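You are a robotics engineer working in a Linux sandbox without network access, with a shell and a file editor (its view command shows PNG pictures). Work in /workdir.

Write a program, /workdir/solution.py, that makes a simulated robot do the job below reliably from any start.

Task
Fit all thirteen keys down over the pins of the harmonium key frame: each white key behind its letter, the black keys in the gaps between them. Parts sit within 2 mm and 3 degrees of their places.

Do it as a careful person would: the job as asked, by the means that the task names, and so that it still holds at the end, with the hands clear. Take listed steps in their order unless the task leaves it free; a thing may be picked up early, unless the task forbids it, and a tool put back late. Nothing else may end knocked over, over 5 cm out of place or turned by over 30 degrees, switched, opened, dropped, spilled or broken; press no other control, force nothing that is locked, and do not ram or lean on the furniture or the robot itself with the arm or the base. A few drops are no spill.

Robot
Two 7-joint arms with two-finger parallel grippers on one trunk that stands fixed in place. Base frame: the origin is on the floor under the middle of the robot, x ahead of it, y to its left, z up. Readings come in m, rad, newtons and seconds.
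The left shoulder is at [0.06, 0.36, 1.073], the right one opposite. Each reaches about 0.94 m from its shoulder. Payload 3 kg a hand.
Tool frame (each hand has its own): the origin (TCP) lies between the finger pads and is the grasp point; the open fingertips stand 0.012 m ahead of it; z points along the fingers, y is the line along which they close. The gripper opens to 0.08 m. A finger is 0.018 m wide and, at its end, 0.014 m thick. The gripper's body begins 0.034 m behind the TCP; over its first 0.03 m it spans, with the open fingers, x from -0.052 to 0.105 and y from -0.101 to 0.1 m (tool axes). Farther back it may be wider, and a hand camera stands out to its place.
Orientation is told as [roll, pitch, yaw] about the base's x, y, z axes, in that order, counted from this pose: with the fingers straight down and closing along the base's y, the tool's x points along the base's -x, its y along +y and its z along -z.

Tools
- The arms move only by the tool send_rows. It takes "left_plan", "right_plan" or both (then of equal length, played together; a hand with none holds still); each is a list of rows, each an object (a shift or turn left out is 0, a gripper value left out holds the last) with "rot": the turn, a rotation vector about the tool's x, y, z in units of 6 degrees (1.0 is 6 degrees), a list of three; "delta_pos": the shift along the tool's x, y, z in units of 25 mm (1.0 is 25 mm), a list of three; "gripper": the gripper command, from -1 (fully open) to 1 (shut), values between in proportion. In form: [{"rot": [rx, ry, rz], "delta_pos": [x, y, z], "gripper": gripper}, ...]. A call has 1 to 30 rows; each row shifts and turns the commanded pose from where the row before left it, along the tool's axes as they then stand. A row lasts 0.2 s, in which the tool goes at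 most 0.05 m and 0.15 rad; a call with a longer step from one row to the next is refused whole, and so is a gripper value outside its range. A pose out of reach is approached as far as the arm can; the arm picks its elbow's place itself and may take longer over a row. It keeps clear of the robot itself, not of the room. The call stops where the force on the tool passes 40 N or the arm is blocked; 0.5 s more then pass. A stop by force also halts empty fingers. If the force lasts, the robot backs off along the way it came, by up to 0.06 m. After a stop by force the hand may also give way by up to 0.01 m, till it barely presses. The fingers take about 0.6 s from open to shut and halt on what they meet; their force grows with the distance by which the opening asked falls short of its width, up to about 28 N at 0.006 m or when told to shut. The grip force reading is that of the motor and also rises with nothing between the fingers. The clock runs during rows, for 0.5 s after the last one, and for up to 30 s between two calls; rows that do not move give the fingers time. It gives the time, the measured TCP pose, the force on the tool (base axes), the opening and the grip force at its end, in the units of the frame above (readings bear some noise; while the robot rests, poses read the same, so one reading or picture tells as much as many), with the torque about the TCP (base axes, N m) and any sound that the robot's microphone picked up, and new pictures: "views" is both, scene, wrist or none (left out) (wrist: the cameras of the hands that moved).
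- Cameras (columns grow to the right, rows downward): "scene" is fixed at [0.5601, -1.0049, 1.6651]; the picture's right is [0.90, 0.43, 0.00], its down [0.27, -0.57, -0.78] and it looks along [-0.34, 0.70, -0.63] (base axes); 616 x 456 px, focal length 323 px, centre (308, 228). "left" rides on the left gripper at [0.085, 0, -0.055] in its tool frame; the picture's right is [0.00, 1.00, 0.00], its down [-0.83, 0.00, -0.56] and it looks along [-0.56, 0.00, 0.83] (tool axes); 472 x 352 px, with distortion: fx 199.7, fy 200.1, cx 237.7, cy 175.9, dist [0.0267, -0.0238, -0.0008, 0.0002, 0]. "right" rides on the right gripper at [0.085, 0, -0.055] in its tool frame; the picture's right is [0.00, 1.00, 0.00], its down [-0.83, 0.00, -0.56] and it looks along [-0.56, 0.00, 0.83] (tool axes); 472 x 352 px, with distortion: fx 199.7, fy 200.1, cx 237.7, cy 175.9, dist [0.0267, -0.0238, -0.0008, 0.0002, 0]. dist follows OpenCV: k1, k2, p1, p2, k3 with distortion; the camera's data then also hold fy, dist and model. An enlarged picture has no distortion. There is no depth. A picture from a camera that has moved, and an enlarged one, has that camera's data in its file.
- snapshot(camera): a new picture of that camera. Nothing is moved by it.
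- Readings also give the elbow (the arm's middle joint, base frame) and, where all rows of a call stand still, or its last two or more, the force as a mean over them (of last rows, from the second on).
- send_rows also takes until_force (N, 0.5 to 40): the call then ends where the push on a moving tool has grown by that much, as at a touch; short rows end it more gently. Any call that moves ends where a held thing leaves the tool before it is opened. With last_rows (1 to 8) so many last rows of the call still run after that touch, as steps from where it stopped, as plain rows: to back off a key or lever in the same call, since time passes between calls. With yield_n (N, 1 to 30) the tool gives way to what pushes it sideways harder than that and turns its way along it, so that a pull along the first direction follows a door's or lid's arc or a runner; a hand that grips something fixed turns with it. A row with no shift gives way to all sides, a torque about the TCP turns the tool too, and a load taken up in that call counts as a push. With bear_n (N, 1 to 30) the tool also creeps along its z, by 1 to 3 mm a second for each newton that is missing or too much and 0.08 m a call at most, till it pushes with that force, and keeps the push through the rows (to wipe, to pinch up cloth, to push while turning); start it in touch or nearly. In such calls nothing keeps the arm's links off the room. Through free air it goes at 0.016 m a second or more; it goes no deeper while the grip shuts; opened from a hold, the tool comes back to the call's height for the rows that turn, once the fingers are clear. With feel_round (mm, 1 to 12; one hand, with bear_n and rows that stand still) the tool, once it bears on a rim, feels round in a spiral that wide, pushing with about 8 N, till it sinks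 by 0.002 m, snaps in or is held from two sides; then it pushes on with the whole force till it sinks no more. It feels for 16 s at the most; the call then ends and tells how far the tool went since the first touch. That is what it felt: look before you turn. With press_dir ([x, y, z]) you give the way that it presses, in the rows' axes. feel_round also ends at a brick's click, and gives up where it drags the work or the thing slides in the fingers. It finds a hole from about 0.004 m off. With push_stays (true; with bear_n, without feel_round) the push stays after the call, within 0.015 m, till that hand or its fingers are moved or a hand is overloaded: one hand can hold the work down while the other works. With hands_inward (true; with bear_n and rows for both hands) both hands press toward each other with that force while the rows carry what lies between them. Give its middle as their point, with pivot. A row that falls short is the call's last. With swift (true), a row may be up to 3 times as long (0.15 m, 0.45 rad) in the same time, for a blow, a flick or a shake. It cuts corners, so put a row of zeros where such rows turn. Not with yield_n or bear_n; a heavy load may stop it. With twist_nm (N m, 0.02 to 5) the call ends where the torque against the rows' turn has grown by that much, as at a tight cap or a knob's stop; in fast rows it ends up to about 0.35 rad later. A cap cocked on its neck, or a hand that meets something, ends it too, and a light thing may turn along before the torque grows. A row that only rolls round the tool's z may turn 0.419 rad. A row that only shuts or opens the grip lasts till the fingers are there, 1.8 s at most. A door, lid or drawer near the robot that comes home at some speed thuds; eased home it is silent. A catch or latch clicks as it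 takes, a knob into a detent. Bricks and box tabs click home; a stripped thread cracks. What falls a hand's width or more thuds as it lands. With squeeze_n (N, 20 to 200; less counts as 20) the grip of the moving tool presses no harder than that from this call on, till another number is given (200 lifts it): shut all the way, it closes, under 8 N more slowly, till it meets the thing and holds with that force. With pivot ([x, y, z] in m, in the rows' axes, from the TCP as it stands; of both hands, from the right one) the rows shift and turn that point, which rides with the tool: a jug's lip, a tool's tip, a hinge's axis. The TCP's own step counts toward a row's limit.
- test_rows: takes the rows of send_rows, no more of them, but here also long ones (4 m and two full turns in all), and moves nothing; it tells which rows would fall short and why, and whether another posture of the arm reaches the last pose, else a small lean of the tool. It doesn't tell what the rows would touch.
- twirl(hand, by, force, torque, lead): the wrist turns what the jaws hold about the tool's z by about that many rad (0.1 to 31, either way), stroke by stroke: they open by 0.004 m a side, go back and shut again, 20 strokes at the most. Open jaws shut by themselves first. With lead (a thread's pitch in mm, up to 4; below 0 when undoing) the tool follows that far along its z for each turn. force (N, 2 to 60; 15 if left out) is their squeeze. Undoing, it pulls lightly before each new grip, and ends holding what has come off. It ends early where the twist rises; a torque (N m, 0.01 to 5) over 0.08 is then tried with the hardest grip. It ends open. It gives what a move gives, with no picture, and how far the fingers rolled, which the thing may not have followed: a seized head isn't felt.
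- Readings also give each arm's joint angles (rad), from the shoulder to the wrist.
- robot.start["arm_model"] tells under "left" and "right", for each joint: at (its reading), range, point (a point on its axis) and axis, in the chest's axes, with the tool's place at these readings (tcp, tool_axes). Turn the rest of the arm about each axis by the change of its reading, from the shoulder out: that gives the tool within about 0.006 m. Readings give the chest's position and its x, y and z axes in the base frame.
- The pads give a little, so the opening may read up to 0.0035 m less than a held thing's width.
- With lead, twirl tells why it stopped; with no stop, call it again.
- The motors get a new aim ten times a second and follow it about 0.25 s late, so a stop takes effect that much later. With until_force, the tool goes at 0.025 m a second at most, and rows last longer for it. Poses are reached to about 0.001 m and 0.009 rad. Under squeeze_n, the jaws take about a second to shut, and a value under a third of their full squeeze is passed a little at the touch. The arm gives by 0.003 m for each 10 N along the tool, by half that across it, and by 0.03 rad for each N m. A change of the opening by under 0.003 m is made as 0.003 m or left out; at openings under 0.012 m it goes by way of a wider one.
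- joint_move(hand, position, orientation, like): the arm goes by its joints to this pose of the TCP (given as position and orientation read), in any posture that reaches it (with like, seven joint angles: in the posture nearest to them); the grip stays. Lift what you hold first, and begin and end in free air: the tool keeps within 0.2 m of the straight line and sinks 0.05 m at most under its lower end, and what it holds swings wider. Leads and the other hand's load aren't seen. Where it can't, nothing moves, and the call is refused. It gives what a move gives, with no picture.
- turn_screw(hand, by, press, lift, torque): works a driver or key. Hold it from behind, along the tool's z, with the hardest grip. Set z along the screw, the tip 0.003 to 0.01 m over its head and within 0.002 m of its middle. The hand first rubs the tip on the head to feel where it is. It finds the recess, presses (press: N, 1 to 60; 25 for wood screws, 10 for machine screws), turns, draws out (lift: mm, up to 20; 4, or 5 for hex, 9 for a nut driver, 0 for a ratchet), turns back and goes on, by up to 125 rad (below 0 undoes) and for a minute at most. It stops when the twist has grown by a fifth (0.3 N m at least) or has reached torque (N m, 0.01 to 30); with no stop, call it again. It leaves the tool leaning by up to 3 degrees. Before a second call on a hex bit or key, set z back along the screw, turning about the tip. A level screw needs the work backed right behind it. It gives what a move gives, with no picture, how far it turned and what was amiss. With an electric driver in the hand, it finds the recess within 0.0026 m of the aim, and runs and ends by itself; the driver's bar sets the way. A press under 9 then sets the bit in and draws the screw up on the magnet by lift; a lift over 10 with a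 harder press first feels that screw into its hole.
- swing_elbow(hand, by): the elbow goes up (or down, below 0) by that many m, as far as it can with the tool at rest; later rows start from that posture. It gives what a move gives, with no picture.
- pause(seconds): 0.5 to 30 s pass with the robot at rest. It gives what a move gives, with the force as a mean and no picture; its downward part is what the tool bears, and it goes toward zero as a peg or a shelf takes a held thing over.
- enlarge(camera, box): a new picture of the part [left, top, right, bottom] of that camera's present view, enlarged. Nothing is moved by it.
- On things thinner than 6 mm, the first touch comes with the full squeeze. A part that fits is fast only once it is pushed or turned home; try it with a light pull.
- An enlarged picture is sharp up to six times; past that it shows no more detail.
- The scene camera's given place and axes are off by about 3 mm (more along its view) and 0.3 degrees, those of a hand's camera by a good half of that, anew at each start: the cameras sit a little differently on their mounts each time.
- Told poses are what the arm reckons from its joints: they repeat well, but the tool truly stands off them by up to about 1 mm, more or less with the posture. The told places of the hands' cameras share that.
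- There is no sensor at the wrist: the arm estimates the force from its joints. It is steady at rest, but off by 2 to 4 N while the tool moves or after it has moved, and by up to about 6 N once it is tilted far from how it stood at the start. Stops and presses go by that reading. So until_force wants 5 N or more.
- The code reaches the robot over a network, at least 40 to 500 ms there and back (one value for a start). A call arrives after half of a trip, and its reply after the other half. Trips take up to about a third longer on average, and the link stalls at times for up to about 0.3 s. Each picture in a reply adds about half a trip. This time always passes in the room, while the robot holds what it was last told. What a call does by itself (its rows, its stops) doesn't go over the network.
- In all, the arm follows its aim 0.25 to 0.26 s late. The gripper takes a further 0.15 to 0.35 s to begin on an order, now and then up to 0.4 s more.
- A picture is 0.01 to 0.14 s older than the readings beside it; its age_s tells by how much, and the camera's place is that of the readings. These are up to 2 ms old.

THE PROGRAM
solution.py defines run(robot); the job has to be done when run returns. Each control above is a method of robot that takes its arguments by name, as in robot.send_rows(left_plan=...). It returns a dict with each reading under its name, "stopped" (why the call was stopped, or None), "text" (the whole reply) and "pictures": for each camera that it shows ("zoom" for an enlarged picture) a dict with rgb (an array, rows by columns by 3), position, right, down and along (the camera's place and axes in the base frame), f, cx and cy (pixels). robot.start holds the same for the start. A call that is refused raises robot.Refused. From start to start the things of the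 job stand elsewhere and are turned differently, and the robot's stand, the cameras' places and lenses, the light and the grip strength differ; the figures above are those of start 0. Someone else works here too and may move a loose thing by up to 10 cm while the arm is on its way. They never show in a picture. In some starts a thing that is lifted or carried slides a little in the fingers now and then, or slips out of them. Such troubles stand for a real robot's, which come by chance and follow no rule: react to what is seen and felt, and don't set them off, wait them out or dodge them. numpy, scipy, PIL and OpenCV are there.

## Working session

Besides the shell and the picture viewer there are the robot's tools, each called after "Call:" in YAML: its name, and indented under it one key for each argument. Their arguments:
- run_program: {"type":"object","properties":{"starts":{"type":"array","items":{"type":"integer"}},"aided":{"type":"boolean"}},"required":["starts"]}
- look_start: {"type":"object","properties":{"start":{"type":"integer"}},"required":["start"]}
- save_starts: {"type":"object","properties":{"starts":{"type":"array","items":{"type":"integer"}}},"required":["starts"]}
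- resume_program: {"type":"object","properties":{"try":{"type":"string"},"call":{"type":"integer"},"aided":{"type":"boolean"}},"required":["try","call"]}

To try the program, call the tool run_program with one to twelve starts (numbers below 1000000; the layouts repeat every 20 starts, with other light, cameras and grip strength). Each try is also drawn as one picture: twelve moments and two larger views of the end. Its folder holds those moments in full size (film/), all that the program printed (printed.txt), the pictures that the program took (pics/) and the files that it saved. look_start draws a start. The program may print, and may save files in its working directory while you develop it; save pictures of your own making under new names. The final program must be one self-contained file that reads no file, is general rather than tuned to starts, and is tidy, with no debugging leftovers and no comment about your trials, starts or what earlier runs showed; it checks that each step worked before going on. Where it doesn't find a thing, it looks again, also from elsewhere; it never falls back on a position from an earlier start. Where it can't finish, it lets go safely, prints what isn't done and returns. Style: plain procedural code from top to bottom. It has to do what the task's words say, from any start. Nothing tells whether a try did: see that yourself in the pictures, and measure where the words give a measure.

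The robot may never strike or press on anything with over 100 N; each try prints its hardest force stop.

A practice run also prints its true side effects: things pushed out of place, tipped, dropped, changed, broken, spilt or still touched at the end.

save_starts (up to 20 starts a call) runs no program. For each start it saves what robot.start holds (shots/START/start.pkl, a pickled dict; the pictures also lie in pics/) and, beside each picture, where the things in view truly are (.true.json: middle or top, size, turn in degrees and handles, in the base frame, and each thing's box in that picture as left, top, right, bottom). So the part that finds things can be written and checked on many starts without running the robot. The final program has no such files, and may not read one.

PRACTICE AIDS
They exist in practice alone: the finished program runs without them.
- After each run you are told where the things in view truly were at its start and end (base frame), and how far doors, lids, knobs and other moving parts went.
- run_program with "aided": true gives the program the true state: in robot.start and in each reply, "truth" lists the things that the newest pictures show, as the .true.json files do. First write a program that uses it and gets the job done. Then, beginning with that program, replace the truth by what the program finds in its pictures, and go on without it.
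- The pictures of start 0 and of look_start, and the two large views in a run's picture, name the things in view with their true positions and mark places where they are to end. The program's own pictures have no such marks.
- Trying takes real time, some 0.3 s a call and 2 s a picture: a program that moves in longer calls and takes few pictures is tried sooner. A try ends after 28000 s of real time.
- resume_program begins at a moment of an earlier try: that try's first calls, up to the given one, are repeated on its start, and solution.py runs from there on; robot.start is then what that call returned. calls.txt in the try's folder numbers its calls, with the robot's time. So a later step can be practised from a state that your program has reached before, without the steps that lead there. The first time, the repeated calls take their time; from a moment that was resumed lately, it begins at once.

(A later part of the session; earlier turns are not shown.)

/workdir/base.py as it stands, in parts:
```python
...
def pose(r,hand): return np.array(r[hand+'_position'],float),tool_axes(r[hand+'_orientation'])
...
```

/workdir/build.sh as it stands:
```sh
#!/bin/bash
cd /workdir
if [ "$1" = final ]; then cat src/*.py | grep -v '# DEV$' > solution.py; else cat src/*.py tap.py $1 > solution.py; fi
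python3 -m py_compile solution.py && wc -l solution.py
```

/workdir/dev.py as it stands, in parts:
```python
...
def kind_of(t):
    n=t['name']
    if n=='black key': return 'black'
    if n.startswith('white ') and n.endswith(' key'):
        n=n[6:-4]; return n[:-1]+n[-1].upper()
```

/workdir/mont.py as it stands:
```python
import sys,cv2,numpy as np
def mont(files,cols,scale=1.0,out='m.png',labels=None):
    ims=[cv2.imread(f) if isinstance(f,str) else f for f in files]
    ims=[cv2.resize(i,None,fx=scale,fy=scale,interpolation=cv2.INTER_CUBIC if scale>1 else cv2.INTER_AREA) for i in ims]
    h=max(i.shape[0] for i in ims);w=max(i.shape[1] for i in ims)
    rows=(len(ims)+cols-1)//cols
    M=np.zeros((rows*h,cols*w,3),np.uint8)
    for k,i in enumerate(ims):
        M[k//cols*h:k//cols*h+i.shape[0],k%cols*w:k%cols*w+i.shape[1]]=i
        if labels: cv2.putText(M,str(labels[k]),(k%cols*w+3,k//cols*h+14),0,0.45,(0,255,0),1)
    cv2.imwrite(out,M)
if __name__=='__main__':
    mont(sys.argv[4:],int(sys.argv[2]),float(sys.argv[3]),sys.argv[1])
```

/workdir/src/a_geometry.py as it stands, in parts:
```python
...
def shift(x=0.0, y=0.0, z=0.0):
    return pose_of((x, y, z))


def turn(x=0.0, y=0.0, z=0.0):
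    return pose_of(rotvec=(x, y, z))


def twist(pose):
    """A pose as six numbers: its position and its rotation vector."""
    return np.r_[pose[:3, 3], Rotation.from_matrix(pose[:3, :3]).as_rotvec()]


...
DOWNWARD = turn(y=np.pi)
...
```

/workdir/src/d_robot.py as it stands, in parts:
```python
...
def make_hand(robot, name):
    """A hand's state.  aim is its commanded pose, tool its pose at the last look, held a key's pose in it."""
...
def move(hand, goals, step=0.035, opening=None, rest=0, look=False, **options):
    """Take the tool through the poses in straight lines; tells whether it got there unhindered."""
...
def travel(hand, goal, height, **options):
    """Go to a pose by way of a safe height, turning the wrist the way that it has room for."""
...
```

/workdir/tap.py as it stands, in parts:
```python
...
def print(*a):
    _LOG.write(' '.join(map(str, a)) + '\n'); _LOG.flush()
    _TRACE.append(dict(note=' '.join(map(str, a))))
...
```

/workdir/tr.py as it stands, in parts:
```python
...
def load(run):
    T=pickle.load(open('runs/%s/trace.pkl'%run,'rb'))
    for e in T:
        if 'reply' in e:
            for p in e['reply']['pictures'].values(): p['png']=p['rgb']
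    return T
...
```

```bash
cd /workdir && cat src/f_handle.py; cat tap.py; cat dev.py
```

```text
# ---------------------------------------------------------------- picking a key up and putting it down

GRIP_DEPTH = 8 * MM
CARRY_HEIGHT = 75 * MM


def balance_point(kind):
    return {"black": 102, "high C": 90}.get(kind, 82) * MM


def grasp_at(key, x):
    """The tool's pose in a key's frame that takes it by its top at x, and the key's width there."""
    box = key_boxes(key.kind)[0 if key.kind == "black" else 1]
    upright = turn(x=-np.round(np.arctan2(key.pose[2, 1], key.pose[2, 2]) / (np.pi / 2)) * np.pi / 2)
    _, wide, high = np.abs(upright[:3, :3].T @ (box[1] - box[0]))
    return shift(x, *box.mean(0)[1:]) @ upright @ shift(z=high / 2 - GRIP_DEPTH + TIP) @ DOWNWARD, wide


def filling(pose, boxes):
    """Points that fill the boxes, a few mm apart."""
    grids = [np.meshgrid(*[np.linspace(low, high, int((high - low) / 0.004) + 2) for low, high in box.T]) for box in boxes]
    return apply(pose, np.vstack([np.stack(grid, -1).reshape(-1, 3) for grid in grids]))


def clearance(points, pose, boxes):
    """How far the nearest of the points stays from some boxes."""
    local = apply(inv(pose), points)[:, None]
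    return np.maximum(boxes[:, 0] - local, local - boxes[:, 1]).max(2).min(initial=1.0)


def plan_grasp(job, key):
    """Where to take a key: near its balance point, with room for the fingers."""
    middle = apply(key.pose, key_middle(key.kind))
    things = [filling(*thing) for thing in solids(job, but=key)]
    things = [points[norm(points - middle, axis=1) < 0.09] for points in things]
    plans = []
    for x in np.arange(62 if key.kind != "black" else 66, 127, 4) * MM:
        grasp, wide = grasp_at(key, x)
        for margin in (0.008, 0.004):
            gaps = [clearance(points, key.pose @ grasp, hand_boxes(wide + margin)) for points in things]
            merit = min(*gaps, 0.003) - 0.04 * abs(x - balance_point(key.kind)) + 0.3 * margin
            plans.append(SimpleNamespace(merit=merit, grasp=grasp, wide=wide, opening=wide + margin, gap=min(gaps),
                                         nearest=solids(job, but=key)[np.argmin(gaps)][0]))
    return max(plans, key=lambda plan: plan.merit)


def measure_held(hand, key, sharp=False):
    """A key's pose in the fingers, or None.  It can slide and swing there, but hardly go aside."""
    edges_of = partial(key_edges, key.kind)
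    before = hand.tool @ hand.held
    found, _ = search(hand.view, edges_of, before, hand.tool, (0.008, 0, 0.006, 0, 0.2, 0), MM)
    views = [hand.view]
    if sharp:
        front, tail = key_boxes(key.kind)
        front[1, 0], tail[0, 0] = front[0, 0] + 0.04, 0.13
        views = [closer(hand, apply(found, corners([box]))) for box in (front, tail)]
    aside = np.array([0.0005, 0.002, 0.004]) if sharp else np.full(3, 1e-4)
    spread = (0.002, aside[0], 0.001, aside[1], 0.02, aside[2])
    fits = [fit(views, edges_of, guess, hand.tool, spread, reaches=(1.5, 1.0, 0.7, 0.6)) for guess in (before, found)]
    pose, quality = fits[fits[1][1] > fits[0][1] + 0.03]
    print('    held', 'sharp' if sharp else '', np.round(twist(inv(hand.tool) @ pose @ inv(hand.held)) * 1000, 1), [round(f[1], 2) for f in fits], width(hand))  # DEV
    return inv(hand.tool) @ pose if quality > 0.6 else None


def still_held(job, hand):
    """Whether the key is still in the fingers; if not, it is searched for below them."""
    if width(hand) > 0.005:
        return True
    print('  SLIPPED OUT', np.round(hand.aim[:3, 3], 3))  # DEV
    job.last_seen, hand.held = hand.aim[:3, 3], None
    move(hand, [raised(hand.aim, 0.06)], rest=4)
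    return False


def follow_held(job, hand, key, sharp=False):
    """Bring the key's pose in the fingers up to date; tells whether it is there and was seen."""
    held = measure_held(hand, key, sharp) if still_held(job, hand) else None
    if held is not None:
        hand.held = held
    return held is not None


def let_go(hand, opening):
    move(hand, [hand.aim], opening=opening, rest=3)
    hand.held = None
    move(hand, [raised(hand.aim, 0.05)])


def pick(job, hand, key):
    """Grip a key and lift it clear; tells whether the hand then holds it."""
    bring(job, hand)
    grasp, wide = grasp_at(key, balance_point(key.kind))
    arrived = travel(hand, raised(key.pose @ grasp, 0.06), bench(job) + 0.11, opening=wide + 0.008, look=True)
    if not arrived or not confirm(job, hand, key):
        return False
    plan = plan_grasp(job, key)
    print('    plan x', round(plan.grasp[0, 3] * 1000), 'gap', round(plan.gap * 1000, 1), 'margin', round((plan.opening - plan.wide) * 1000))  # DEV
    goal = key.pose @ plan.grasp
    move(hand, [raised(goal, 0.03)], opening=plan.opening, rest=1)
    if not lower(hand, goal, 0.005):
        move(hand, [raised(goal, 0.06)])
        return False
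    move(hand, [hand.aim], opening=0.0, rest=2, look=True, squeeze_n=200)
    x, _, z = apply(inv(hand.tool) @ goal, (0, 0, 0))
    hand.held = shift(x, 0, z) @ inv(plan.grasp)
    if abs(width(hand) - wide) > 0.003 or not follow_held(job, hand, key):
        print('  BAD GRIP', width(hand))  # DEV
        let_go(hand, plan.opening)
        return False
    forget(job, key)
    move(hand, [raised(hand.aim, CARRY_HEIGHT)], 0.02, look=True)
    follow_held(job, hand, key)
    return hand.held is not None


def carry(job, hand, pose):
    """Bring the held key to a pose, over all that stands on the bench, and look at it."""
    goal = pose @ inv(hand.held)
    return travel(hand, goal, bench(job) + CARRY_HEIGHT + goal[2, 3] - pose[2, 3], step=0.03, look=True)


def free_place(job, key, hands):
    """A pose in the row of keys that is bare and within reach of the hands, or None."""
    points = np.vstack([filling(*thing) for thing in solids(job, but=key)])
    points = points[points[:, 2] < bench(job) + 0.025]
    lain = np.array(job.lain)
    room = MM * np.array([[[-100, -12, -50], [100, 12, 50]]])
    places = []
    for x in np.median(lain[:, 0]) - np.array([0.0, 0.015, 0.03]):
        for y in np.arange(lain[:, 1].min(), lain[:, 1].max(), 0.005):
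            place = shift(x, y, bench(job))
            if all(stretch(hand, place) < REACH - 0.02 for hand in hands):
                gap = clearance(points[np.abs(points[:, 1] - y) < 0.06], place, room)
                places.append((min(gap, 0.03) - 0.02 * abs(y - key.pose[1, 3]), gap, place))
    _, gap, place = max(places, key=lambda item: item[0], default=(0, 0, None))
    return place if gap > 0.012 else None


def put_down(job, hand, key, place):
    """Lay the held key on the bench."""
    quarters = int(np.round(np.arctan2(key.pose[2, 1], key.pose[2, 2]) / (np.pi / 2))) % 4
    pose = place @ lying(key.kind, quarters)
    carry(job, hand, raised(pose, 0.045))
    follow_held(job, hand, key)
    if hand.held is None:
        return
    goal = pose @ inv(hand.held)
    move(hand, [raised(goal, 0.025)])
    lower(hand, raised(goal, -0.001))
    let_go(hand, width(hand) + 0.008)
    key.pose = pose
    job.loose.append(key)


# ---------------------------------------------------------------- fitting a key over its pins

def holes(slot):
    """The front and rear pin holes in a key's underside."""
    return MM * np.array([(26, 0, 0), (176, np.mean(TAILS[slot]), 0)] if slot in TAILS else [(68, 0, 0), (176, 0, 0)])


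def misplacement(slot, pose, target):
    """How far each of a key's holes is from where it should be, in the target's axes."""
    return apply(inv(target) @ pose, holes(slot)) - holes(slot)


def line_up(job, hand, key, slot):
    """Hold the key over its place, and measure both it and the frame in one view."""
    forward = min(0.0, 0.072 - inv(hand.held)[0, 3])
    for last_chance in (False, True):
        arrived = carry(job, hand, seat(job, slot) @ shift(forward, 0, 0.045))
        if not follow_held(job, hand, key, sharp=True) or not arrived:
            return False
        if measure_frame(job, hand, job.frame, [(hand.tool @ hand.held, key_boxes(key.kind))]):
            return True
        if last_chance or not find_frame(job):
            return False
        bring(job, hand)


def sink(job, hand, key, slot, aside):
    """Lower the key till both pins are in it; False if it catches or moves in the fingers."""
    for height in (0.03, 0.017, GRIP_DEPTH + 0.002):
        goal = seat(job, slot) @ shift(0, aside, height) @ inv(hand.held)
        free = lower(hand, goal, 0.003, look=True) if height < 0.03 else move(hand, [goal], 0.01, look=True)
        held = measure_held(hand, key) if still_held(job, hand) else None
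        if held is not None: print('    at', np.round(misplacement(slot, hand.tool @ hand.held, seat(job, slot)).ravel() * 1000, 2), free)  # DEV
        if not free or held is None or np.abs(misplacement(slot, held, hand.held)).max() > 0.0025:
            return False
    return True


def measure_fitted(job, hand, slots):
    """Look at keys in the frame from two sides; gives how far each is out of its place."""
    views = []
    for side in (-1, 1):
        y = np.mean([SLOT_Y[slot] for slot in slots]) * MM + side * 0.04
        travel(hand, job.frame @ shift(0.07, y, 0.115) @ DOWNWARD, bench(job) + 0.115, opening=0.08, look=True)
        measure_frame(job, hand, job.frame)
        views.append(hand.view)
    errors = {}
    for slot in slots:
        key = job.fitted[slot]
        pose, quality = fit(views, partial(key_edges, key.kind), seat(job, slot), seat(job, slot) @ shift(0.1, 0, 0.02),
                            (0.002, 0.002, 0.005, 0.01, 0.04, 0.01), solids(job, but=key))
        print('    seated', slot, np.round(misplacement(slot, pose, seat(job, slot)).ravel() * 1000, 1), round(quality, 2))  # DEV
        errors[slot] = np.abs(misplacement(slot, pose, seat(job, slot))).max() if quality > 0.5 else np.inf
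    return errors


def insert(job, hand, key, slot):
    """Fit the held key, trying a little to either side if it catches."""
    left, right = (SLOT_Y[slot] + step in [SLOT_Y[other] for other in job.fitted] for step in (23.5, -23.5))
    lean = 0.5 * (right - left) if slot in TAILS else 0.0
    for aside in MM * (lean + np.array([0, 0, 0.6, -0.6, 1.2, -1.2])):
        if not line_up(job, hand, key, slot):
            return
        if sink(job, hand, key, slot, aside):
            let_go(hand, width(hand) + 0.006)
            key.pose = seat(job, slot)
            job.fitted[slot] = key
            measure_fitted(job, hand, [slot])
            return
        if hand.held is None:
            return
        print('  CAUGHT')  # DEV
        move(hand, [raised(hand.aim, 0.03)], 0.01)




# ---- development recorder ----
import pickle as _pickle, builtins as _builtins, time as _time, traceback as _traceback
_LOG = open('log.txt', 'w')
_TRACE = []
def print(*a):
    _LOG.write(' '.join(map(str, a)) + '\n'); _LOG.flush()
    _TRACE.append(dict(note=' '.join(map(str, a))))
def _keep(name, kw, r):
    d = {k: v for k, v in r.items() if k != 'pictures'}
    d['pictures'] = {c: {**p, 'rgb': cv2.imencode('.png', np.ascontiguousarray(p['rgb']))[1]} for c, p in (r.get('pictures') or {}).items()}
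    _TRACE.append(dict(call=name, kw=kw, reply=d))
class _Tap:
    def __init__(self, robot):
        self._r = robot; self.Refused = robot.Refused; self.start = robot.start; _keep('start', {}, robot.start)
    def __getattr__(self, name):
        def f(**kw):
            r = getattr(self._r, name)(**kw); _keep(name, kw, r); return r
        return f
_run = run
def run(robot):
    try:
        _run(_Tap(robot))
    except Exception:
        print(_traceback.format_exc()); _builtins.print(_traceback.format_exc()[-600:])
    finally:
        _pickle.dump(_TRACE, open('trace.pkl', 'wb'))
import glob,os
os.chdir('/workdir')
exec(''.join(open(f).read() for f in sorted(glob.glob('/workdir/src/*.py'))))
from tr import load,pic
from mont import mont
np.set_printoptions(precision=2,suppress=True,linewidth=200)
def tool_of(r,h):
    T=shift(*r[h+'_position']); T[:3,:3]=Rotation.from_euler('xyz',r[h+'_orientation']).as_matrix()@DOWNWARD[:3,:3]; return T
def draw(view,edges_of,pose,screens=(),sc=1.0,im=None):
    if im is None: im=cv2.resize(view.rgb[...,::-1].astype(np.uint8),None,fx=sc,fy=sc,interpolation=cv2.INTER_CUBIC)
    P,uv,n,sg,scale=expected_edges(view,edges_of,pose,screens)
    if len(P):
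        off,ok=nearest_edges(view,uv,n,sg,np.clip(0.8*MM*scale,2,20)); good=ok&(np.abs(off)<np.maximum(1,0.35*MM*scale))
        for a,g,o in zip(uv,good,ok): cv2.circle(im,tuple(np.round(((a+.5)*sc-.5)*16).astype(int)),14,(0,200,0) if g else (0,0,255) if o else (255,0,255),-1,cv2.LINE_AA,4)
    return im
def truth_pose(t):
    dx=0.0865 if 'frame' in t['name'] else 0.120 if 'black' in t['name'] else 0.0945
    return pose_of([*t['centre'][:2],0.8],[0,0,np.radians(t['yaw']+90)])@shift(-dx)
def kind_of(t):
    n=t['name']
    if n=='black key': return 'black'
    if n.startswith('white ') and n.endswith(' key'):
        n=n[6:-4]; return n[:-1]+n[-1].upper()
```

```bash
cd /workdir && cat tr.py summ.py t11.py kin.py; ls runs; ls runs/011* | head -30
```

```text
import sys,pickle,cv2,numpy as np
from mont import mont
def load(run):
    T=pickle.load(open('runs/%s/trace.pkl'%run,'rb'))
    for e in T:
        if 'reply' in e:
            for p in e['reply']['pictures'].values(): p['png']=p['rgb']
    return T
def pic(p):
    if p['rgb'].ndim!=3: p['rgb']=cv2.imdecode(p['png'],1)
    return p
def moves(T,thr=0.006):
    seen=[]
    for i,e in enumerate(T):
        for t in (e.get('reply',{}).get('truth') or []):
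            if 'size' not in t or not ('key' in t['name'] or 'lighter' in t['name'] or 'jug' in t['name']) or 'typew' in t['name']: continue
            c=np.array(t['centre'])
            if not any(n==t['name'] and np.abs(c-a).max()<thr and abs(tl-t.get('tilt',0))<3 for n,a,tl in seen):
                seen.append((t['name'],c,t.get('tilt',0))); yield i,t
if __name__=='__main__':
    T=load(sys.argv[1]); pat=sys.argv[2]; b,a=int(sys.argv[3]),int(sys.argv[4])
    i0=[i for i,e in enumerate(T) if pat in e.get('note','')][int(sys.argv[5]) if len(sys.argv)>5 else 0]
    M={}
    for i,t in moves(T,0.003): M.setdefault(i,[]).append(t)
    ims=[];lab=[]
    for i in range(max(0,i0-b),min(len(T),i0+a)):
        e=T[i]
        if 'note' in e: print(i,e['note'][:150].replace('the force on the tool changed by as much as was asked; the commanded pose now lies on the','force'))
        else:
            r=e['reply']; h='left' if 'left_plan' in e['kw'] else 'right'
            if e['call']=='send_rows': print(i,'   t',r.get('time'),r.get(h+'_position'),r.get(h+'_width'),[l for l in r['text'].split('\n') if 'sound' in l or 'hear' in l or 'thud' in l])
            for t in M.get(i,[]): print('        TRUTH',t['name'],t['centre'],t['yaw'],t.get('tilt'))
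            for c,p in r['pictures'].items():
                if c!='zoom' or len(sys.argv)>6: ims.append(pic(p)['rgb'][...,::-1].copy()); lab.append(i)
    if ims: mont(ims[-12:],4 if len(ims)>6 else 3,1,'v/a.png',lab[-12:])
import sys,glob,re,numpy as np
for d in sorted(glob.glob('/workdir/runs/%s_start*'%sys.argv[1])):
    L=open(d+'/log.txt').read().split('\n'); print('==',d.split('/')[-1],sum(l.startswith('STEP') for l in L),'steps',L[-2][:100]); step=''; out=[]
    for l in L:
        bad=False
        if l.startswith('STEP'): step=l; bad=l.split()[-3]!=l.split()[-4] or 'None' in l
        nums=lambda:np.array(re.findall(r'-?\d+\.\d*',l.split('[')[1].split(']')[0]),float)
        w=l.split()
        if not w: continue
        if w[0]=='pads': bad=float(w[-1])<0.85
        if w[0]=='confirm': bad=float(w[-2])<0.85 or np.abs(nums()[:3]).max()>6
        if w[0]=='plan': bad=float(w[4])<2
        if w[0]=='held': n=nums(); bad=max(map(float,l.split('[')[2].split(']')[0].split(',')))<0.7 or np.abs(n[:3]).max()>2.5 or abs(n[4])>15 or abs(n[1])>0.8
        if w[0]=='frame': bad=float(w[-2])<0.85 or np.abs(nums()[:3]).max()>3.5
        if w[0]=='seated': bad=float(w[-1])<0.75 or np.abs(nums()).max()>2
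        if w[0]=='short': bad='as much as' not in l or len(sys.argv)>2
        if w[0]=='spotted': bad=bool(step)
        if w[0].isupper() and w[0]!='STEP' or 'Error' in l or 'File' in l: bad=True
        if bad:
            if step and step.strip(): out.append('  '+step); step=' '
            if not l.startswith('STEP'): out.append(re.sub(r'(?<=\S) +',' ',l).replace('stopped in ','').replace('the force on the tool','F')[:140])
    print('\n'.join(out[:22])+(' ...%d more'%(len(out)-22) if len(out)>22 else '')) if out else None
from dev import *
import sys
T=load(sys.argv[1]); i0=[i for i,e in enumerate(T) if sys.argv[2] in e.get('note','')][int(sys.argv[3])]
for i in range(i0,i0+int(sys.argv[4])):
    e=T[i]
    if 'note' in e: print(i,e['note'][:110])
    elif e['call']=='send_rows':
        h='left' if 'left_plan' in e['kw'] else 'right'; r=e['reply']
        print(i,h[0],len(e['kw'][h+'_plan']),np.array(r[h+'_position']).round(3).tolist(),np.array(r[h+'_orientation']).round(2).tolist(),np.array(r[h+'_joint angles']), r['text'][:200] if len(sys.argv)>5 else '')
import numpy as np,pickle
from scipy.spatial.transform import Rotation as Rot
from scipy.optimize import least_squares
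from base import tool_axes
d=pickle.load(open('shots/0/start.pkl','rb')); M=d['arm_model']; chest=np.array(d['chest position'])
def fk(h,q):
    m=M[h]; R=np.eye(3); t=np.zeros(3)
    for a,p,q0,qi in zip(np.array(m['axis']),np.array(m['point']),m['at'],q):
        r=Rot.from_rotvec(a/np.linalg.norm(a)*(qi-q0)).as_matrix(); t=t+R@(p-r@p); R=R@r
    return chest+t+R@m['tcp'],R@np.array(m['tool_axes']).T
def ik(h,p,R,q0=None):
    m=M[h]; lo,hi=np.array(m['range']).T
    q0=np.array(m['at']) if q0 is None else q0
    f=lambda q:np.concatenate([(lambda a:np.r_[(a[0]-p)*1000,Rot.from_matrix(a[1]@R.T).as_rotvec()*300])(fk(h,q)),(q-q0)*0.05])
    r=least_squares(f,q0,bounds=(lo,hi)); return r.x,np.linalg.norm(r.fun[:6])
if __name__=='__main__':
  np.set_printoptions(precision=2,suppress=True)
  for pitch in (0,-0.15,0.3):
    for z in (0.825,0.86,0.92,1.0):
      out=[]
      for y in (0.36,0.1,-0.1,-0.25):
        lo,hi=0.4,1.1
        for i in range(8):
            mid=(lo+hi)/2
            q,e=ik('left',np.array([mid,y,z]),tool_axes([0,pitch,0]))
            if e<0.5: lo=mid;qq=q
            else: hi=mid
        out.append((y,round(lo,3),round(float(np.hypot(lo-.06,y-.36)),3)))
      print(pitch,z,out,qq)
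002_start1
003_start0
004_start0
005_start0
006_start0
007_start0
008_start1
008_start13
008_start15
008_start17
008_start20
008_start26
008_start33
008_start6
009_start100
009_start101
009_start102
009_start103
009_start104
009_start105
009_start106
009_start107
009_start108
009_start109
010_start100
011_start102
011_start103
011_start104
011_start108
011_start109
011_start17
runs/011_start102:
calls.txt
film
film.png
log.txt
pics
printed.txt
solution.py
trace.pkl

runs/011_start103:
calls.txt
film
film.png
log.txt
pics
printed.txt
solution.py
trace.pkl

runs/011_start104:
calls.txt
film
film.png
log.txt
pics
printed.txt
solution.py
trace.pkl
```

View /workdir/start0/pics/000_scene.png

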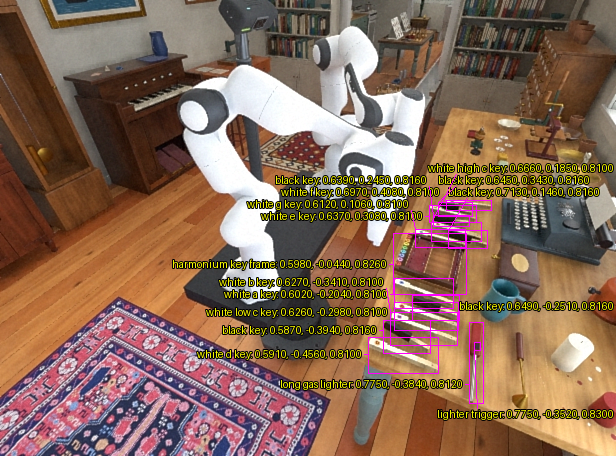

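```bash
cd /workdir && python3 -c "
from dev import *
T=load('011_start108')
n=0
for e in T:
    if e.get('call')=='send_rows':
        n+=1
        if n in (5,40): print(e['reply']['text']); print(list(e['reply'].keys())); print()
print(T[0]['reply']['arm_model'])
"; cat runs/011_start108/printed.txt | head -20; grep -c . runs/011_start108/calls.txt; head -5 runs/011_start108/calls.txt
```

```text
time: 22.1
left_position: [0.4504, 0.4495, 1.0732]
left_orientation: [0.0, 0.0, 0.0]
left_ft_force: [1.1, 0.5, -0.1]
left_mean force: [1.02, 0.23, -0.55]
left_ft_torque: [0.07, 0.09, -0.02]
left_width: 0.08
left_grip_force: 0.1
left_joint angles: [0.042, -0.466, -0.25, 2.525, -0.126, 1.075, -0.12]
left_elbow: [-0.0098, 0.3829, 1.391]
right_position: [0.5953, -0.4785, 1.05]
right_orientation: [0.0, 0.0, 0.002]
right_ft_force: [1.1, 0.5, 0.6]
right_mean force: [1.58, 0.13, 0.42]
right_ft_torque: [0.12, 0.28, -0.06]
right_width: 0.08
right_grip_force: 0.1
right_joint angles: [-0.047, 0.024, -0.171, 2.098, 0.005, 1.021, -0.222]
right_elbow: [0.1479, -0.3781, 1.387]
right joints allow a turn about the tool's z of: [2.269, -3.316]
chest position: [-0.0, -0.0003, 1.073]
chest axes: [[1.0, 0.0, 0.0], [0.0, 1.0, 0.0], [0.0, 0.0, 1.0]]
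['stopped', 'text', 'time', 'left_position', 'left_orientation', 'left_ft_force', 'left_mean force', 'left_ft_torque', 'left_width', 'left_grip_force', 'left_joint angles', 'left_elbow', 'right_position', 'right_orientation', 'right_ft_force', 'right_mean force', 'right_ft_torque', 'right_width', 'right_grip_force', 'right_joint angles', 'right_elbow', "right joints allow a turn about the tool's z of", 'chest position', 'chest axes', 'pictures']

time: 134.4
left_position: [0.6104, 0.0216, 0.8617]
left_orientation: [0.005, -0.007, -3.082]
left_ft_force: [1.7, 0.5, -1.5]
left_mean force: [1.71, 0.5, -1.5]
left_ft_torque: [-0.02, 0.17, 0.08]
left_width: 0.0279
left_grip_force: 0.0
left_joint angles: [0.087, 0.634, 0.506, 1.822, -0.403, 0.792, -2.283]
left_elbow: [0.3011, 0.2991, 1.2849]
right_position: [0.4506, -0.4493, 1.0727]
right_orientation: [0.002, 0.002, 0.001]
right_ft_force: [0.4, -0.5, -0.1]
right_mean force: [0.35, -0.43, -0.01]
right_ft_torque: [0.08, 0.02, 0.03]
right_width: 0.0205
right_grip_force: 0.0
right_joint angles: [1.513, 1.21, -2.077, 2.433, 0.958, 1.6, -1.025]
right_elbow: [0.1481, -0.0829, 1.222]
left joints allow a turn about the tool's z of: [1.571, -5.061]
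chest position: [-0.0, -0.0003, 1.073]
chest axes: [[1.0, 0.0, 0.0], [0.0, 1.0, 0.0], [0.0, 0.0, 1.0]]
['stopped', 'text', 'time', 'left_position', 'left_orientation', 'left_ft_force', 'left_mean force', 'left_ft_torque', 'left_width', 'left_grip_force', 'left_joint angles', 'left_elbow', 'right_position', 'right_orientation', 'right_ft_force', 'right_mean force', 'right_ft_torque', 'right_width', 'right_grip_force', 'right_joint angles', 'right_elbow', "left joints allow a turn about the tool's z of", 'chest position', 'chest axes', 'pictures']

{'left': {'at': [0.35448, 0.14975, 0.09512, 1.88426, -0.01553, 1.10846, 0.45536], 'range': [[-2.86234, 2.86234], [-1.72788, 1.72788], [-2.86234, 2.86234], [0.10472, 3.03687], [-2.86234, 2.86234], [-0.57596, 3.12414], [-3.64774, 2.07694]], 'point': [[0.06, 0.36, 0.0], [0.06, 0.36, 0.0], [0.1042, 0.3436, 0.3125], [0.1776, 0.3081, 0.3002], [0.5199, 0.1419, 0.2027], [0.5199, 0.1419, 0.2027], [0.5989, 0.1031, 0.0957]], 'axis': [[0.0, 0.0, -1.0], [0.3471, 0.9378, 0.0], [-0.1399, 0.0518, -0.9888], [0.4336, 0.901, -0.0142], [-0.8037, 0.3938, 0.4461], [0.4399, 0.8981, -0.0002], [0.0001, 0.0002, 1.0]], 'slides': [False, False, False, False, False, False, False], 'tcp': [0.5989, 0.1031, -0.0043], 'tool_axes': [[-1.0, 0.0002, 0.0001], [0.0002, 1.0, -0.0002], [-0.0001, -0.0002, -1.0]]}, 'right': {'at': [0.02583, -0.53494, 0.00471, 2.50175, 0.00227, 1.17496, 0.02845], 'range': [[-2.86234, 2.86234], [-1.72788, 1.72788], [-2.86234, 2.86234], [0.10472, 3.03687], [-2.86234, 2.86234], [-0.57596, 3.12414], [-3.64774, 2.07694]], 'point': [[0.06, -0.36, 0.0], [0.06, -0.36, 0.0], [-0.101, -0.3642, 0.2719], [-0.0301, -0.3619, 0.3139], [0.3559, -0.3506, 0.2419], [0.3559, -0.3506, 0.2419], [0.4438, -0.348, 0.1349]], 'axis': [[0.0, 0.0, 1.0], [-0.0258, 0.9997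, 0.0], [-0.5096, -0.0132, 0.8603], [-0.0299, 0.9996, -0.0024], [0.9222, 0.0267, -0.3858], [-0.0291, 0.9996, -0.0003], [-0.0002, -0.0003, -1.0]], 'slides': [False, False, False, False, False, False, False], 'tcp': [0.4438, -0.3481, 0.0349], 'tool_axes': [[-1.0, -0.0005, 0.0002], [-0.0005, 1.0, -0.0003], [-0.0002, -0.0003, -1.0]]}}
607
1 3.1 s send_rows
2 3.4 s enlarge
3 3.8 s enlarge
4 8.5 s send_rows
5 8.8 s enlarge
```

```bash
cd /workdir && python3 - <<'E'
import json,glob,numpy as np
from dev import *
for s in range(20):
    things={}
    for f in glob.glob(f'shots/{s}/pics/*scene*.true.json'):
        d=json.load(open(f))
        d=d if isinstance(d,list) else d.get('things',d)
        fr=[t for t in d if 'frame' in t['name']][0]
        ks=sorted([t for t in d if kind_of(t)],key=lambda t:t['centre'][1])
        print(s,'F',np.round(fr['centre'][:2],2),round(fr['yaw']+90),' '.join('%s(%.2f,%.2f,%d)'%(kind_of(t)[0] if kind_of(t) not in('low C','high C') else kind_of(t)[0]+'C',t['centre'][0],t['centre'][1],(t['yaw']+90+180)%360-180) for t in ks))
E
```

```text
0 F [ 0.6  -0.04] -2 D(0.59,-0.46,0) b(0.59,-0.39,-12) B(0.63,-0.34,0) lC(0.63,-0.30,0) b(0.65,-0.25,-1) A(0.60,-0.20,-4) G(0.61,0.11,0) b(0.71,0.15,-2) hC(0.67,0.18,-2) b(0.64,0.24,15) E(0.64,0.31,1) b(0.65,0.34,0) F(0.70,0.41,13)
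1 F [0.6  0.01] 4 D(0.60,-0.42,-3) b(0.65,-0.37,1) B(0.65,-0.30,-5) lC(0.61,-0.24,-4) b(0.65,-0.20,-1) A(0.63,-0.15,-2) G(0.68,0.15,-2) b(0.65,0.20,0) hC(0.61,0.24,-1) b(0.64,0.30,1) E(0.68,0.35,-4) b(0.62,0.40,-1) F(0.70,0.44,-2)
2 F [ 0.72 -0.15] 0 D(0.70,-0.55,3) b(0.76,-0.49,-1) B(0.73,-0.45,3) lC(0.69,-0.40,4) b(0.71,-0.34,3) A(0.70,-0.29,0) G(0.78,0.01,4) b(0.75,0.05,0) hC(0.72,0.09,-1) b(0.77,0.14,20) E(0.74,0.20,-1) b(0.82,0.24,2) F(0.70,0.31,174)
3 F [0.69 0.05] 3 D(0.67,-0.34,-5) b(0.70,-0.30,0) B(0.66,-0.25,-1) lC(0.66,-0.19,1) b(0.68,-0.14,0) A(0.67,-0.10,0) G(0.64,0.21,-3) b(0.70,0.25,0) hC(0.72,0.29,3) b(0.75,0.34,1) E(0.76,0.39,-7) b(0.64,0.45,-3) F(0.66,0.50,-9)
4 F [0.66 0.01] 2 D(0.65,-0.40,-8) b(0.70,-0.35,0) B(0.66,-0.31,5) lC(0.70,-0.25,5) b(0.67,-0.20,3) A(0.69,-0.15,-3) G(0.71,0.15,0) b(0.78,0.20,6) hC(0.69,0.24,-1) b(0.68,0.28,-2) E(0.68,0.34,9) b(0.69,0.39,0) F(0.78,0.47,-27)
5 F [ 0.71 -0.09] -2 D(0.72,-0.51,2) b(0.76,-0.46,16) B(0.72,-0.40,0) lC(0.73,-0.36,-1) b(0.74,-0.29,-1) A(0.72,-0.25,-3) G(0.73,0.05,0) b(0.80,0.10,3) hC(0.70,0.14,0) b(0.77,0.19,-1) E(0.69,0.25,-3) b(0.74,0.29,0) F(0.75,0.37,-17)
6 F [ 0.64 -0.05] 0 D(0.62,-0.46,1) b(0.67,-0.42,-6) B(0.64,-0.36,4) lC(0.61,-0.29,3) b(0.65,-0.25,4) A(0.64,-0.20,-1) G(0.65,0.10,5) b(0.67,0.15,0) hC(0.63,0.20,2) b(0.63,0.23,2) E(0.66,0.28,-1) b(0.68,0.33,10) F(0.65,0.39,-6)
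7 F [ 0.63 -0.01] 3 D(0.63,-0.41,-164) b(0.65,-0.35,0) B(0.62,-0.31,1) lC(0.61,-0.24,-2) b(0.65,-0.20,-1) A(0.62,-0.16,0) G(0.62,0.15,-3) b(0.70,0.20,-4) hC(0.62,0.26,0) b(0.65,0.30,0) E(0.61,0.34,-7) b(0.71,0.41,2) F(0.70,0.47,-13)
8 F [ 0.64 -0.06] 183 D(0.64,-0.44,-3) b(0.67,-0.40,2) B(0.63,-0.36,-1) lC(0.58,-0.31,1) b(0.60,-0.26,2) A(0.63,-0.21,-2) G(0.61,0.10,1) b(0.62,0.14,0) hC(0.66,0.20,1) b(0.65,0.23,-3) E(0.60,0.29,4) b(0.66,0.34,-5) F(0.70,0.42,-13)
9 F [ 0.62 -0.1 ] -7 D(0.61,-0.49,-4) b(0.65,-0.45,0) B(0.58,-0.41,4) lC(0.61,-0.35,-7) b(0.65,-0.30,-1) A(0.59,-0.27,-1) G(0.64,0.05,4) b(0.62,0.11,-7) hC(0.72,0.16,0) b(0.65,0.20,0) E(0.61,0.24,7) b(0.68,0.31,-7) F(0.68,0.37,12)
10 F [0.68 0.05] 2 D(0.66,-0.35,6) b(0.72,-0.30,0) B(0.64,-0.25,-3) lC(0.66,-0.20,3) b(0.69,-0.16,0) A(0.68,-0.11,1) G(0.65,0.19,-2) b(0.73,0.24,-7) hC(0.68,0.28,1) b(0.73,0.34,9) E(0.78,0.40,4) b(0.73,0.46,-3) F(0.73,0.53,-18)
11 F [ 0.68 -0.1 ] 2 D(0.64,-0.53,10) b(0.70,-0.46,-3) B(0.64,-0.40,-3) lC(0.69,-0.35,1) b(0.69,-0.29,-11) A(0.70,-0.25,-2) G(0.70,0.06,3) b(0.69,0.10,-3) hC(0.66,0.15,6) b(0.70,0.20,0) E(0.64,0.23,-2) b(0.65,0.28,-6) F(0.74,0.36,-19)
12 F [ 0.72 -0.05] 0 D(0.72,-0.45,-5) b(0.73,-0.39,-3) B(0.73,-0.34,2) lC(0.73,-0.30,0) b(0.66,-0.25,12) A(0.71,-0.20,0) G(0.78,0.10,2) b(0.74,0.15,5) hC(0.75,0.21,-4) b(0.75,0.25,0) E(0.71,0.28,-2) b(0.70,0.34,5) F(0.82,0.40,4)
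13 F [ 0.64 -0.05] 5 D(0.60,-0.46,-5) b(0.59,-0.41,1) B(0.59,-0.35,0) lC(0.64,-0.30,1) b(0.64,-0.26,3) A(0.62,-0.21,-3) G(0.58,0.10,2) b(0.66,0.15,-2) hC(0.66,0.20,2) b(0.63,0.24,1) E(0.65,0.29,1) b(0.74,0.36,0) F(0.60,0.42,-5)
14 F [ 0.69 -0.01] 0 D(0.67,-0.40,6) b(0.69,-0.35,1) B(0.64,-0.30,-7) lC(0.68,-0.25,0) b(0.71,-0.19,-6) A(0.67,-0.14,1) G(0.75,0.15,-1) b(0.75,0.21,-6) hC(0.66,0.27,-3) b(0.68,0.31,179) E(0.68,0.35,1) b(0.68,0.40,-13) F(0.68,0.46,7)
15 F [0.61 0.05] 0 D(0.59,-0.36,3) b(0.62,-0.32,-5) B(0.64,-0.25,-3) lC(0.61,-0.19,1) b(0.67,-0.15,-1) A(0.60,-0.10,-5) G(0.65,0.20,6) b(0.59,0.24,1) hC(0.69,0.30,-4) b(0.64,0.35,2) E(0.69,0.40,0) b(0.65,0.44,-4) F(0.60,0.48,2)
16 F [ 0.62 -0.01] 2 D(0.62,-0.40,3) b(0.66,-0.35,0) B(0.61,-0.31,3) lC(0.60,-0.24,-4) b(0.62,-0.20,-3) A(0.65,-0.15,-178) G(0.61,0.15,-7) b(0.69,0.19,0) hC(0.59,0.25,-4) b(0.69,0.29,5) E(0.63,0.34,3) b(0.58,0.42,-2) F(0.71,0.46,0)
17 F [ 0.61 -0.05] 2 D(0.61,-0.45,4) b(0.61,-0.41,-5) B(0.60,-0.35,-5) lC(0.61,-0.30,4) b(0.65,-0.25,-1) A(0.58,-0.20,7) G(0.63,0.10,4) b(0.67,0.15,-2) hC(0.67,0.20,-6) b(0.65,0.25,0) E(0.70,0.30,4) b(0.63,0.36,1) F(0.65,0.44,29)
18 F [ 0.63 -0.1 ] -1 D(0.59,-0.50,7) b(0.66,-0.45,-1) B(0.60,-0.40,-4) lC(0.63,-0.34,2) b(0.65,-0.30,-1) A(0.65,-0.26,4) G(0.59,0.04,0) b(0.63,0.09,4) hC(0.62,0.15,-4) b(0.66,0.20,1) E(0.63,0.24,1) b(0.60,0.29,-4) F(0.69,0.37,-22)
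19 F [ 0.68 -0.15] -4 D(0.69,-0.55,-5) b(0.70,-0.50,-3) B(0.64,-0.47,-1) lC(0.69,-0.41,1) b(0.72,-0.36,-10) A(0.67,-0.32,0) G(0.74,0.01,-1) b(0.68,0.05,2) hC(0.65,0.10,4) b(0.70,0.15,0) E(0.72,0.19,0) b(0.67,0.25,-5) F(0.73,0.29,1)
```

```bash
cd /workdir && cat > x1.py <<'E'
def pose_args(pose):
    return dict(position=pose[:3,3].tolist(), orientation=Rotation.from_matrix((pose @ inv(DOWNWARD))[:3,:3]).as_euler("xyz").tolist())
def rows_to(aim, goals):
    rows=[]
    for g in goals:
        row=twist(inv(aim)@g); rows.append({"delta_pos": (row[:3] / 0.025).tolist(), "rot": (np.degrees(row[3:]) / 6).tolist()}); aim=g
    return rows
def _run(robot):
    L,R=make_hand(robot,"left"),make_hand(robot,"right")
    for h in (R,L): travel(h,h.park,h.park[2,3],opening=0.08)
    def test(h,label,goals):
        r=robot.test_rows(**{h.name+"_plan":rows_to(h.aim,goals)}); print(label,'|',list(r.keys()),r['text'][:500])
    for x in (0.82,0.84,0.85,0.86,0.87,0.88):
        test(R,'reach %.2f'%x,[shift(x,-0.36,0.95)@DOWNWARD,shift(x,-0.36,0.83)@DOWNWARD])
    fw=turn(y=-np.pi/2)@DOWNWARD
    for y in (-0.35,-0.1,0.1):
        for roll in (1,-1):
            test(R,'fwd %.2f %d'%(y,roll),[shift(0.45,y,1.0)@fw,shift(0.40,y,0.83)@fw,shift(0.46,y,0.83)@fw,shift(0.46,y,0.83)@fw@turn(z=roll*np.pi/2)])
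    # look at the table edge
    for x in (0.42,0.52):
        travel(R,shift(x,-0.25,1.05)@DOWNWARD,1.05,look=True)
    travel(R,R.park,1.07)
    side=turn(x=np.pi/2)@DOWNWARD
    for a in (0,np.pi/2,-np.pi/2):
        test(R,'side %.1f'%a,[shift(0.55,-0.15,1.0)@side,shift(0.55,-0.15,1.0)@side@turn(z=a),shift(0.55,-0.05,1.0)@side@turn(z=a)])
    move(R,[shift(0.55,-0.15,1.05)@side],look=True); print(R.reply['text']); robot.snapshot(camera='scene')
    move(R,[R.park]); print(R.reply['text'])
    try:
        r=robot.joint_move(hand='right',**pose_args(shift(0.38,-0.1,0.95)@fw)); print(r['text']); robot.snapshot(camera='scene')
        r=robot.joint_move(hand='right',**pose_args(R.park),like=robot.start['right_joint angles']); print(r['text'])
    except robot.Refused as e: print('refused',e)
E
./build.sh x1.py
```

```text
1071 solution.py
```

Call:
run_program:
  starts: [0]

```text
start 0: the program ran to its end; ended at 33 s after 26 calls; force stops 0; side effects: none; picture: runs/012_start0/film.png
truly, at the start (base frame, m): harmonium key frame middle [0.598, -0.044, 0.826], turned -92.0 degrees; white low c key middle [0.626, -0.298, 0.81], turned -90.0 degrees; black key middle [0.713, 0.146, 0.816], turned -92.0 degrees; white d key middle [0.591, -0.456, 0.81], turned -90.0 degrees; black key middle [0.649, -0.251, 0.816], turned -91.0 degrees; white e key middle [0.637, 0.308, 0.81], turned -89.0 degrees; white f key middle [0.697, 0.408, 0.81], turned -77.0 degrees; black key middle [0.645, 0.343, 0.816], turned -90.0 degrees; white g key middle [0.612, 0.106, 0.81], turned -90.0 degrees; black key middle [0.587, -0.394, 0.816], turned -102.0 degrees; white a key middle [0.602, -0.204, 0.81], turned -94.0 degrees; black key middle [0.639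, 0.245, 0.816], turned -75.0 degrees; white b key middle [0.627, -0.341, 0.81], turned -90.0 degrees; white high c key middle [0.666, 0.185, 0.81], turned -92.0 degrees; lighter trigger middle [0.775, -0.352, 0.83], slid to -0.0 (shut 0.0, open 0.003); long gas lighter middle [0.775, -0.384, 0.812], turned -90.0 degrees
truly, at the end (base frame, m): harmonium key frame middle [0.598, -0.044, 0.826], turned -92.0 degrees; white low c key middle [0.626, -0.298, 0.81], turned -90.0 degrees; black key middle [0.713, 0.146, 0.816], turned -92.0 degrees; white d key middle [0.591, -0.456, 0.81], turned -90.0 degrees; black key middle [0.649, -0.251, 0.816], turned -91.0 degrees; white e key middle [0.637, 0.308, 0.81], turned -89.0 degrees; white f key middle [0.697, 0.408, 0.81], turned -77.0 degrees; black key middle [0.645, 0.343, 0.816], turned -90.0 degrees; white g key middle [0.612, 0.106, 0.81], turned -90.0 degrees; black key middle [0.587, -0.394, 0.816], turned -102.0 degrees; white a key middle [0.602, -0.204, 0.81], turned -94.0 degrees; black key middle [0.639, 0.245, 0.816], turned -75.0 degrees; white b key middle [0.627, -0.341, 0.81], turned -90.0 degrees; white high c key middle [0.666, 0.185, 0.81], turned -92.0 degrees; lighter trigger middle [0.775, -0.352, 0.83], slid to -0.0 (shut 0.0, open 0.003); long gas lighter middle [0.775, -0.384, 0.812], turned -90.0 degrees
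truly, parts that move: lighter trigger slides from 0 (shut) to 3 (open) mm: -0 at the start, -0 to -0 on the way, -0 at the end
solution.py:1036: UserWarning: Gimbal lock detected. Setting third angle to zero since it is not possible to uniquely determine all angles.
  _run(_Tap(robot))
```

```bash
cd /workdir && cut -c1-520 runs/012_start0/log.txt | grep -v -E "^(left_|chest|right_ft|right_mean|right_grip|right_width)"; ls runs/012_start0/pics
```

```text
reach 0.82 | ['stopped', 'text', 'every row is in reach', 'pictures'] every row is in reach
reach 0.84 | ['stopped', 'text', 'every row is in reach', 'pictures'] every row is in reach
reach 0.85 | ['stopped', 'text', 'every row is in reach', 'pictures'] every row is in reach
reach 0.86 | ['stopped', 'text', 'every row is in reach', 'pictures'] every row is in reach
reach 0.87 | ['stopped', 'text', 'right hand would fall short', 'pictures'] right hand would fall short: row 1, 2 (row 1: the arm is stretched; short by 0.009 m and 0.0 rad; no clear posture reaches the last pose from here; it does with the tool turned by [0.367, -0.367, 0.0] rad about the base axes)
reach 0.88 | ['stopped', 'text', 'right hand would fall short', 'pictures'] right hand would fall short: row 1, 2 (row 1: the arm is stretched; short by 0.019 m and 0.0 rad; no clear posture reaches the last pose from here; it does with the tool turned by [0.0, -0.524, 0.0] rad about the base axes)
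fwd -0.35 1 | ['stopped', 'text', 'right hand would fall short', 'pictures'] right hand would fall short: row 1, 2, 3, 4 (row 1: joint 4, 5 at its end (1 is at the shoulder); short by 0.023 m and 0.279 rad; another posture of the arm reaches the last pose)
fwd -0.35 -1 | ['stopped', 'text', 'right hand would fall short', 'pictures'] right hand would fall short: row 1, 2, 3, 4 (row 1: joint 4, 5 at its end (1 is at the shoulder); short by 0.023 m and 0.279 rad; another posture of the arm reaches the last pose)
fwd -0.10 1 | ['stopped', 'text', 'right hand would fall short', 'pictures'] right hand would fall short: row 1, 2, 3, 4 (row 1: the arm would meet the robot's body; short by 0.033 m and 0.14 rad; another posture of the arm reaches the last pose)
fwd -0.10 -1 | ['stopped', 'text', 'right hand would fall short', 'pictures'] right hand would fall short: row 1, 2, 3, 4 (row 1: the arm would meet the robot's body; short by 0.033 m and 0.14 rad; another posture of the arm reaches the last pose)
fwd 0.10 1 | ['stopped', 'text', 'right hand would fall short', 'pictures'] right hand would fall short: row 1, 2, 3, 4 (row 1: the arm would meet the robot's body; short by 0.033 m and 0.087 rad; another posture of the arm reaches the last pose)
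fwd 0.10 -1 | ['stopped', 'text', 'right hand would fall short', 'pictures'] right hand would fall short: row 1, 2, 3, 4 (row 1: the arm would meet the robot's body; short by 0.033 m and 0.087 rad; another posture of the arm reaches the last pose)
side 0.0 | ['stopped', 'text', 'every row is in reach', 'pictures'] every row is in reach
side 1.6 | ['stopped', 'text', 'every row is in reach', 'pictures'] every row is in reach
side -1.6 | ['stopped', 'text', 'every row is in reach', 'pictures'] every row is in reach
time: 20.2
right_position: [0.5497, -0.1493, 1.0503]
right_orientation: [1.575, 0.002, 0.003]
right_joint angles: [0.283, 0.175, -0.284, 2.309, 1.602, 1.613, -0.906]
right_elbow: [0.194, -0.3449, 1.3701]
right joints allow a turn about the tool's z of: [2.967, -2.618]
time: 23.6
right_position: [0.4499, -0.4505, 1.0751]
right_orientation: [-0.004, 0.002, 0.002]
right_joint angles: [-0.075, -0.457, -0.141, 2.522, -0.075, 1.075, -0.168]
right_elbow: [-0.007, -0.3671, 1.3932]
right joints allow a turn about the tool's z of: [3.142, -4.363]
time: 28.4
right_position: [0.3802, -0.0998, 0.9497]
right_orientation: [-1.089, -1.569, 1.089]
right_joint angles: [-0.4, -1.051, 1.672, 2.806, -1.686, 0.52, -3.126]
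right_elbow: [-0.1651, -0.1761, 1.223]
time: 33.3
right_position: [0.4498, -0.4499, 1.0729]
right_orientation: [0.0, -0.002, -0.002]
right_joint angles: [-0.047, -0.461, -0.168, 2.527, -0.086, 1.068, -0.155]
right_elbow: [-0.0081, -0.371, 1.392]
000_left.json
000_left.png
000_right.json
000_right.png
000_scene.json
000_scene.png
016_right.json
016_right.png
017_right.json
017_right.png
023_right.json
023_right.png
025_scene.json
025_scene.png
029_scene.json
029_scene.png
```

```bash
cd /workdir && python3 -c "
import cv2,numpy as np
a=cv2.imread('runs/012_start0/pics/025_scene.png')[100:400,200:600]; a=cv2.resize(a,None,fx=2,fy=2,interpolation=cv2.INTER_CUBIC)
b=cv2.imread('runs/012_start0/pics/016_right.png'); c=cv2.imread('runs/012_start0/pics/023_right.png')
r=np.vstack([b,c]); r=cv2.resize(r,(402,600))
cv2.imwrite('v/a.png',np.hstack([a,r]))"
```

```text
(no output)
```

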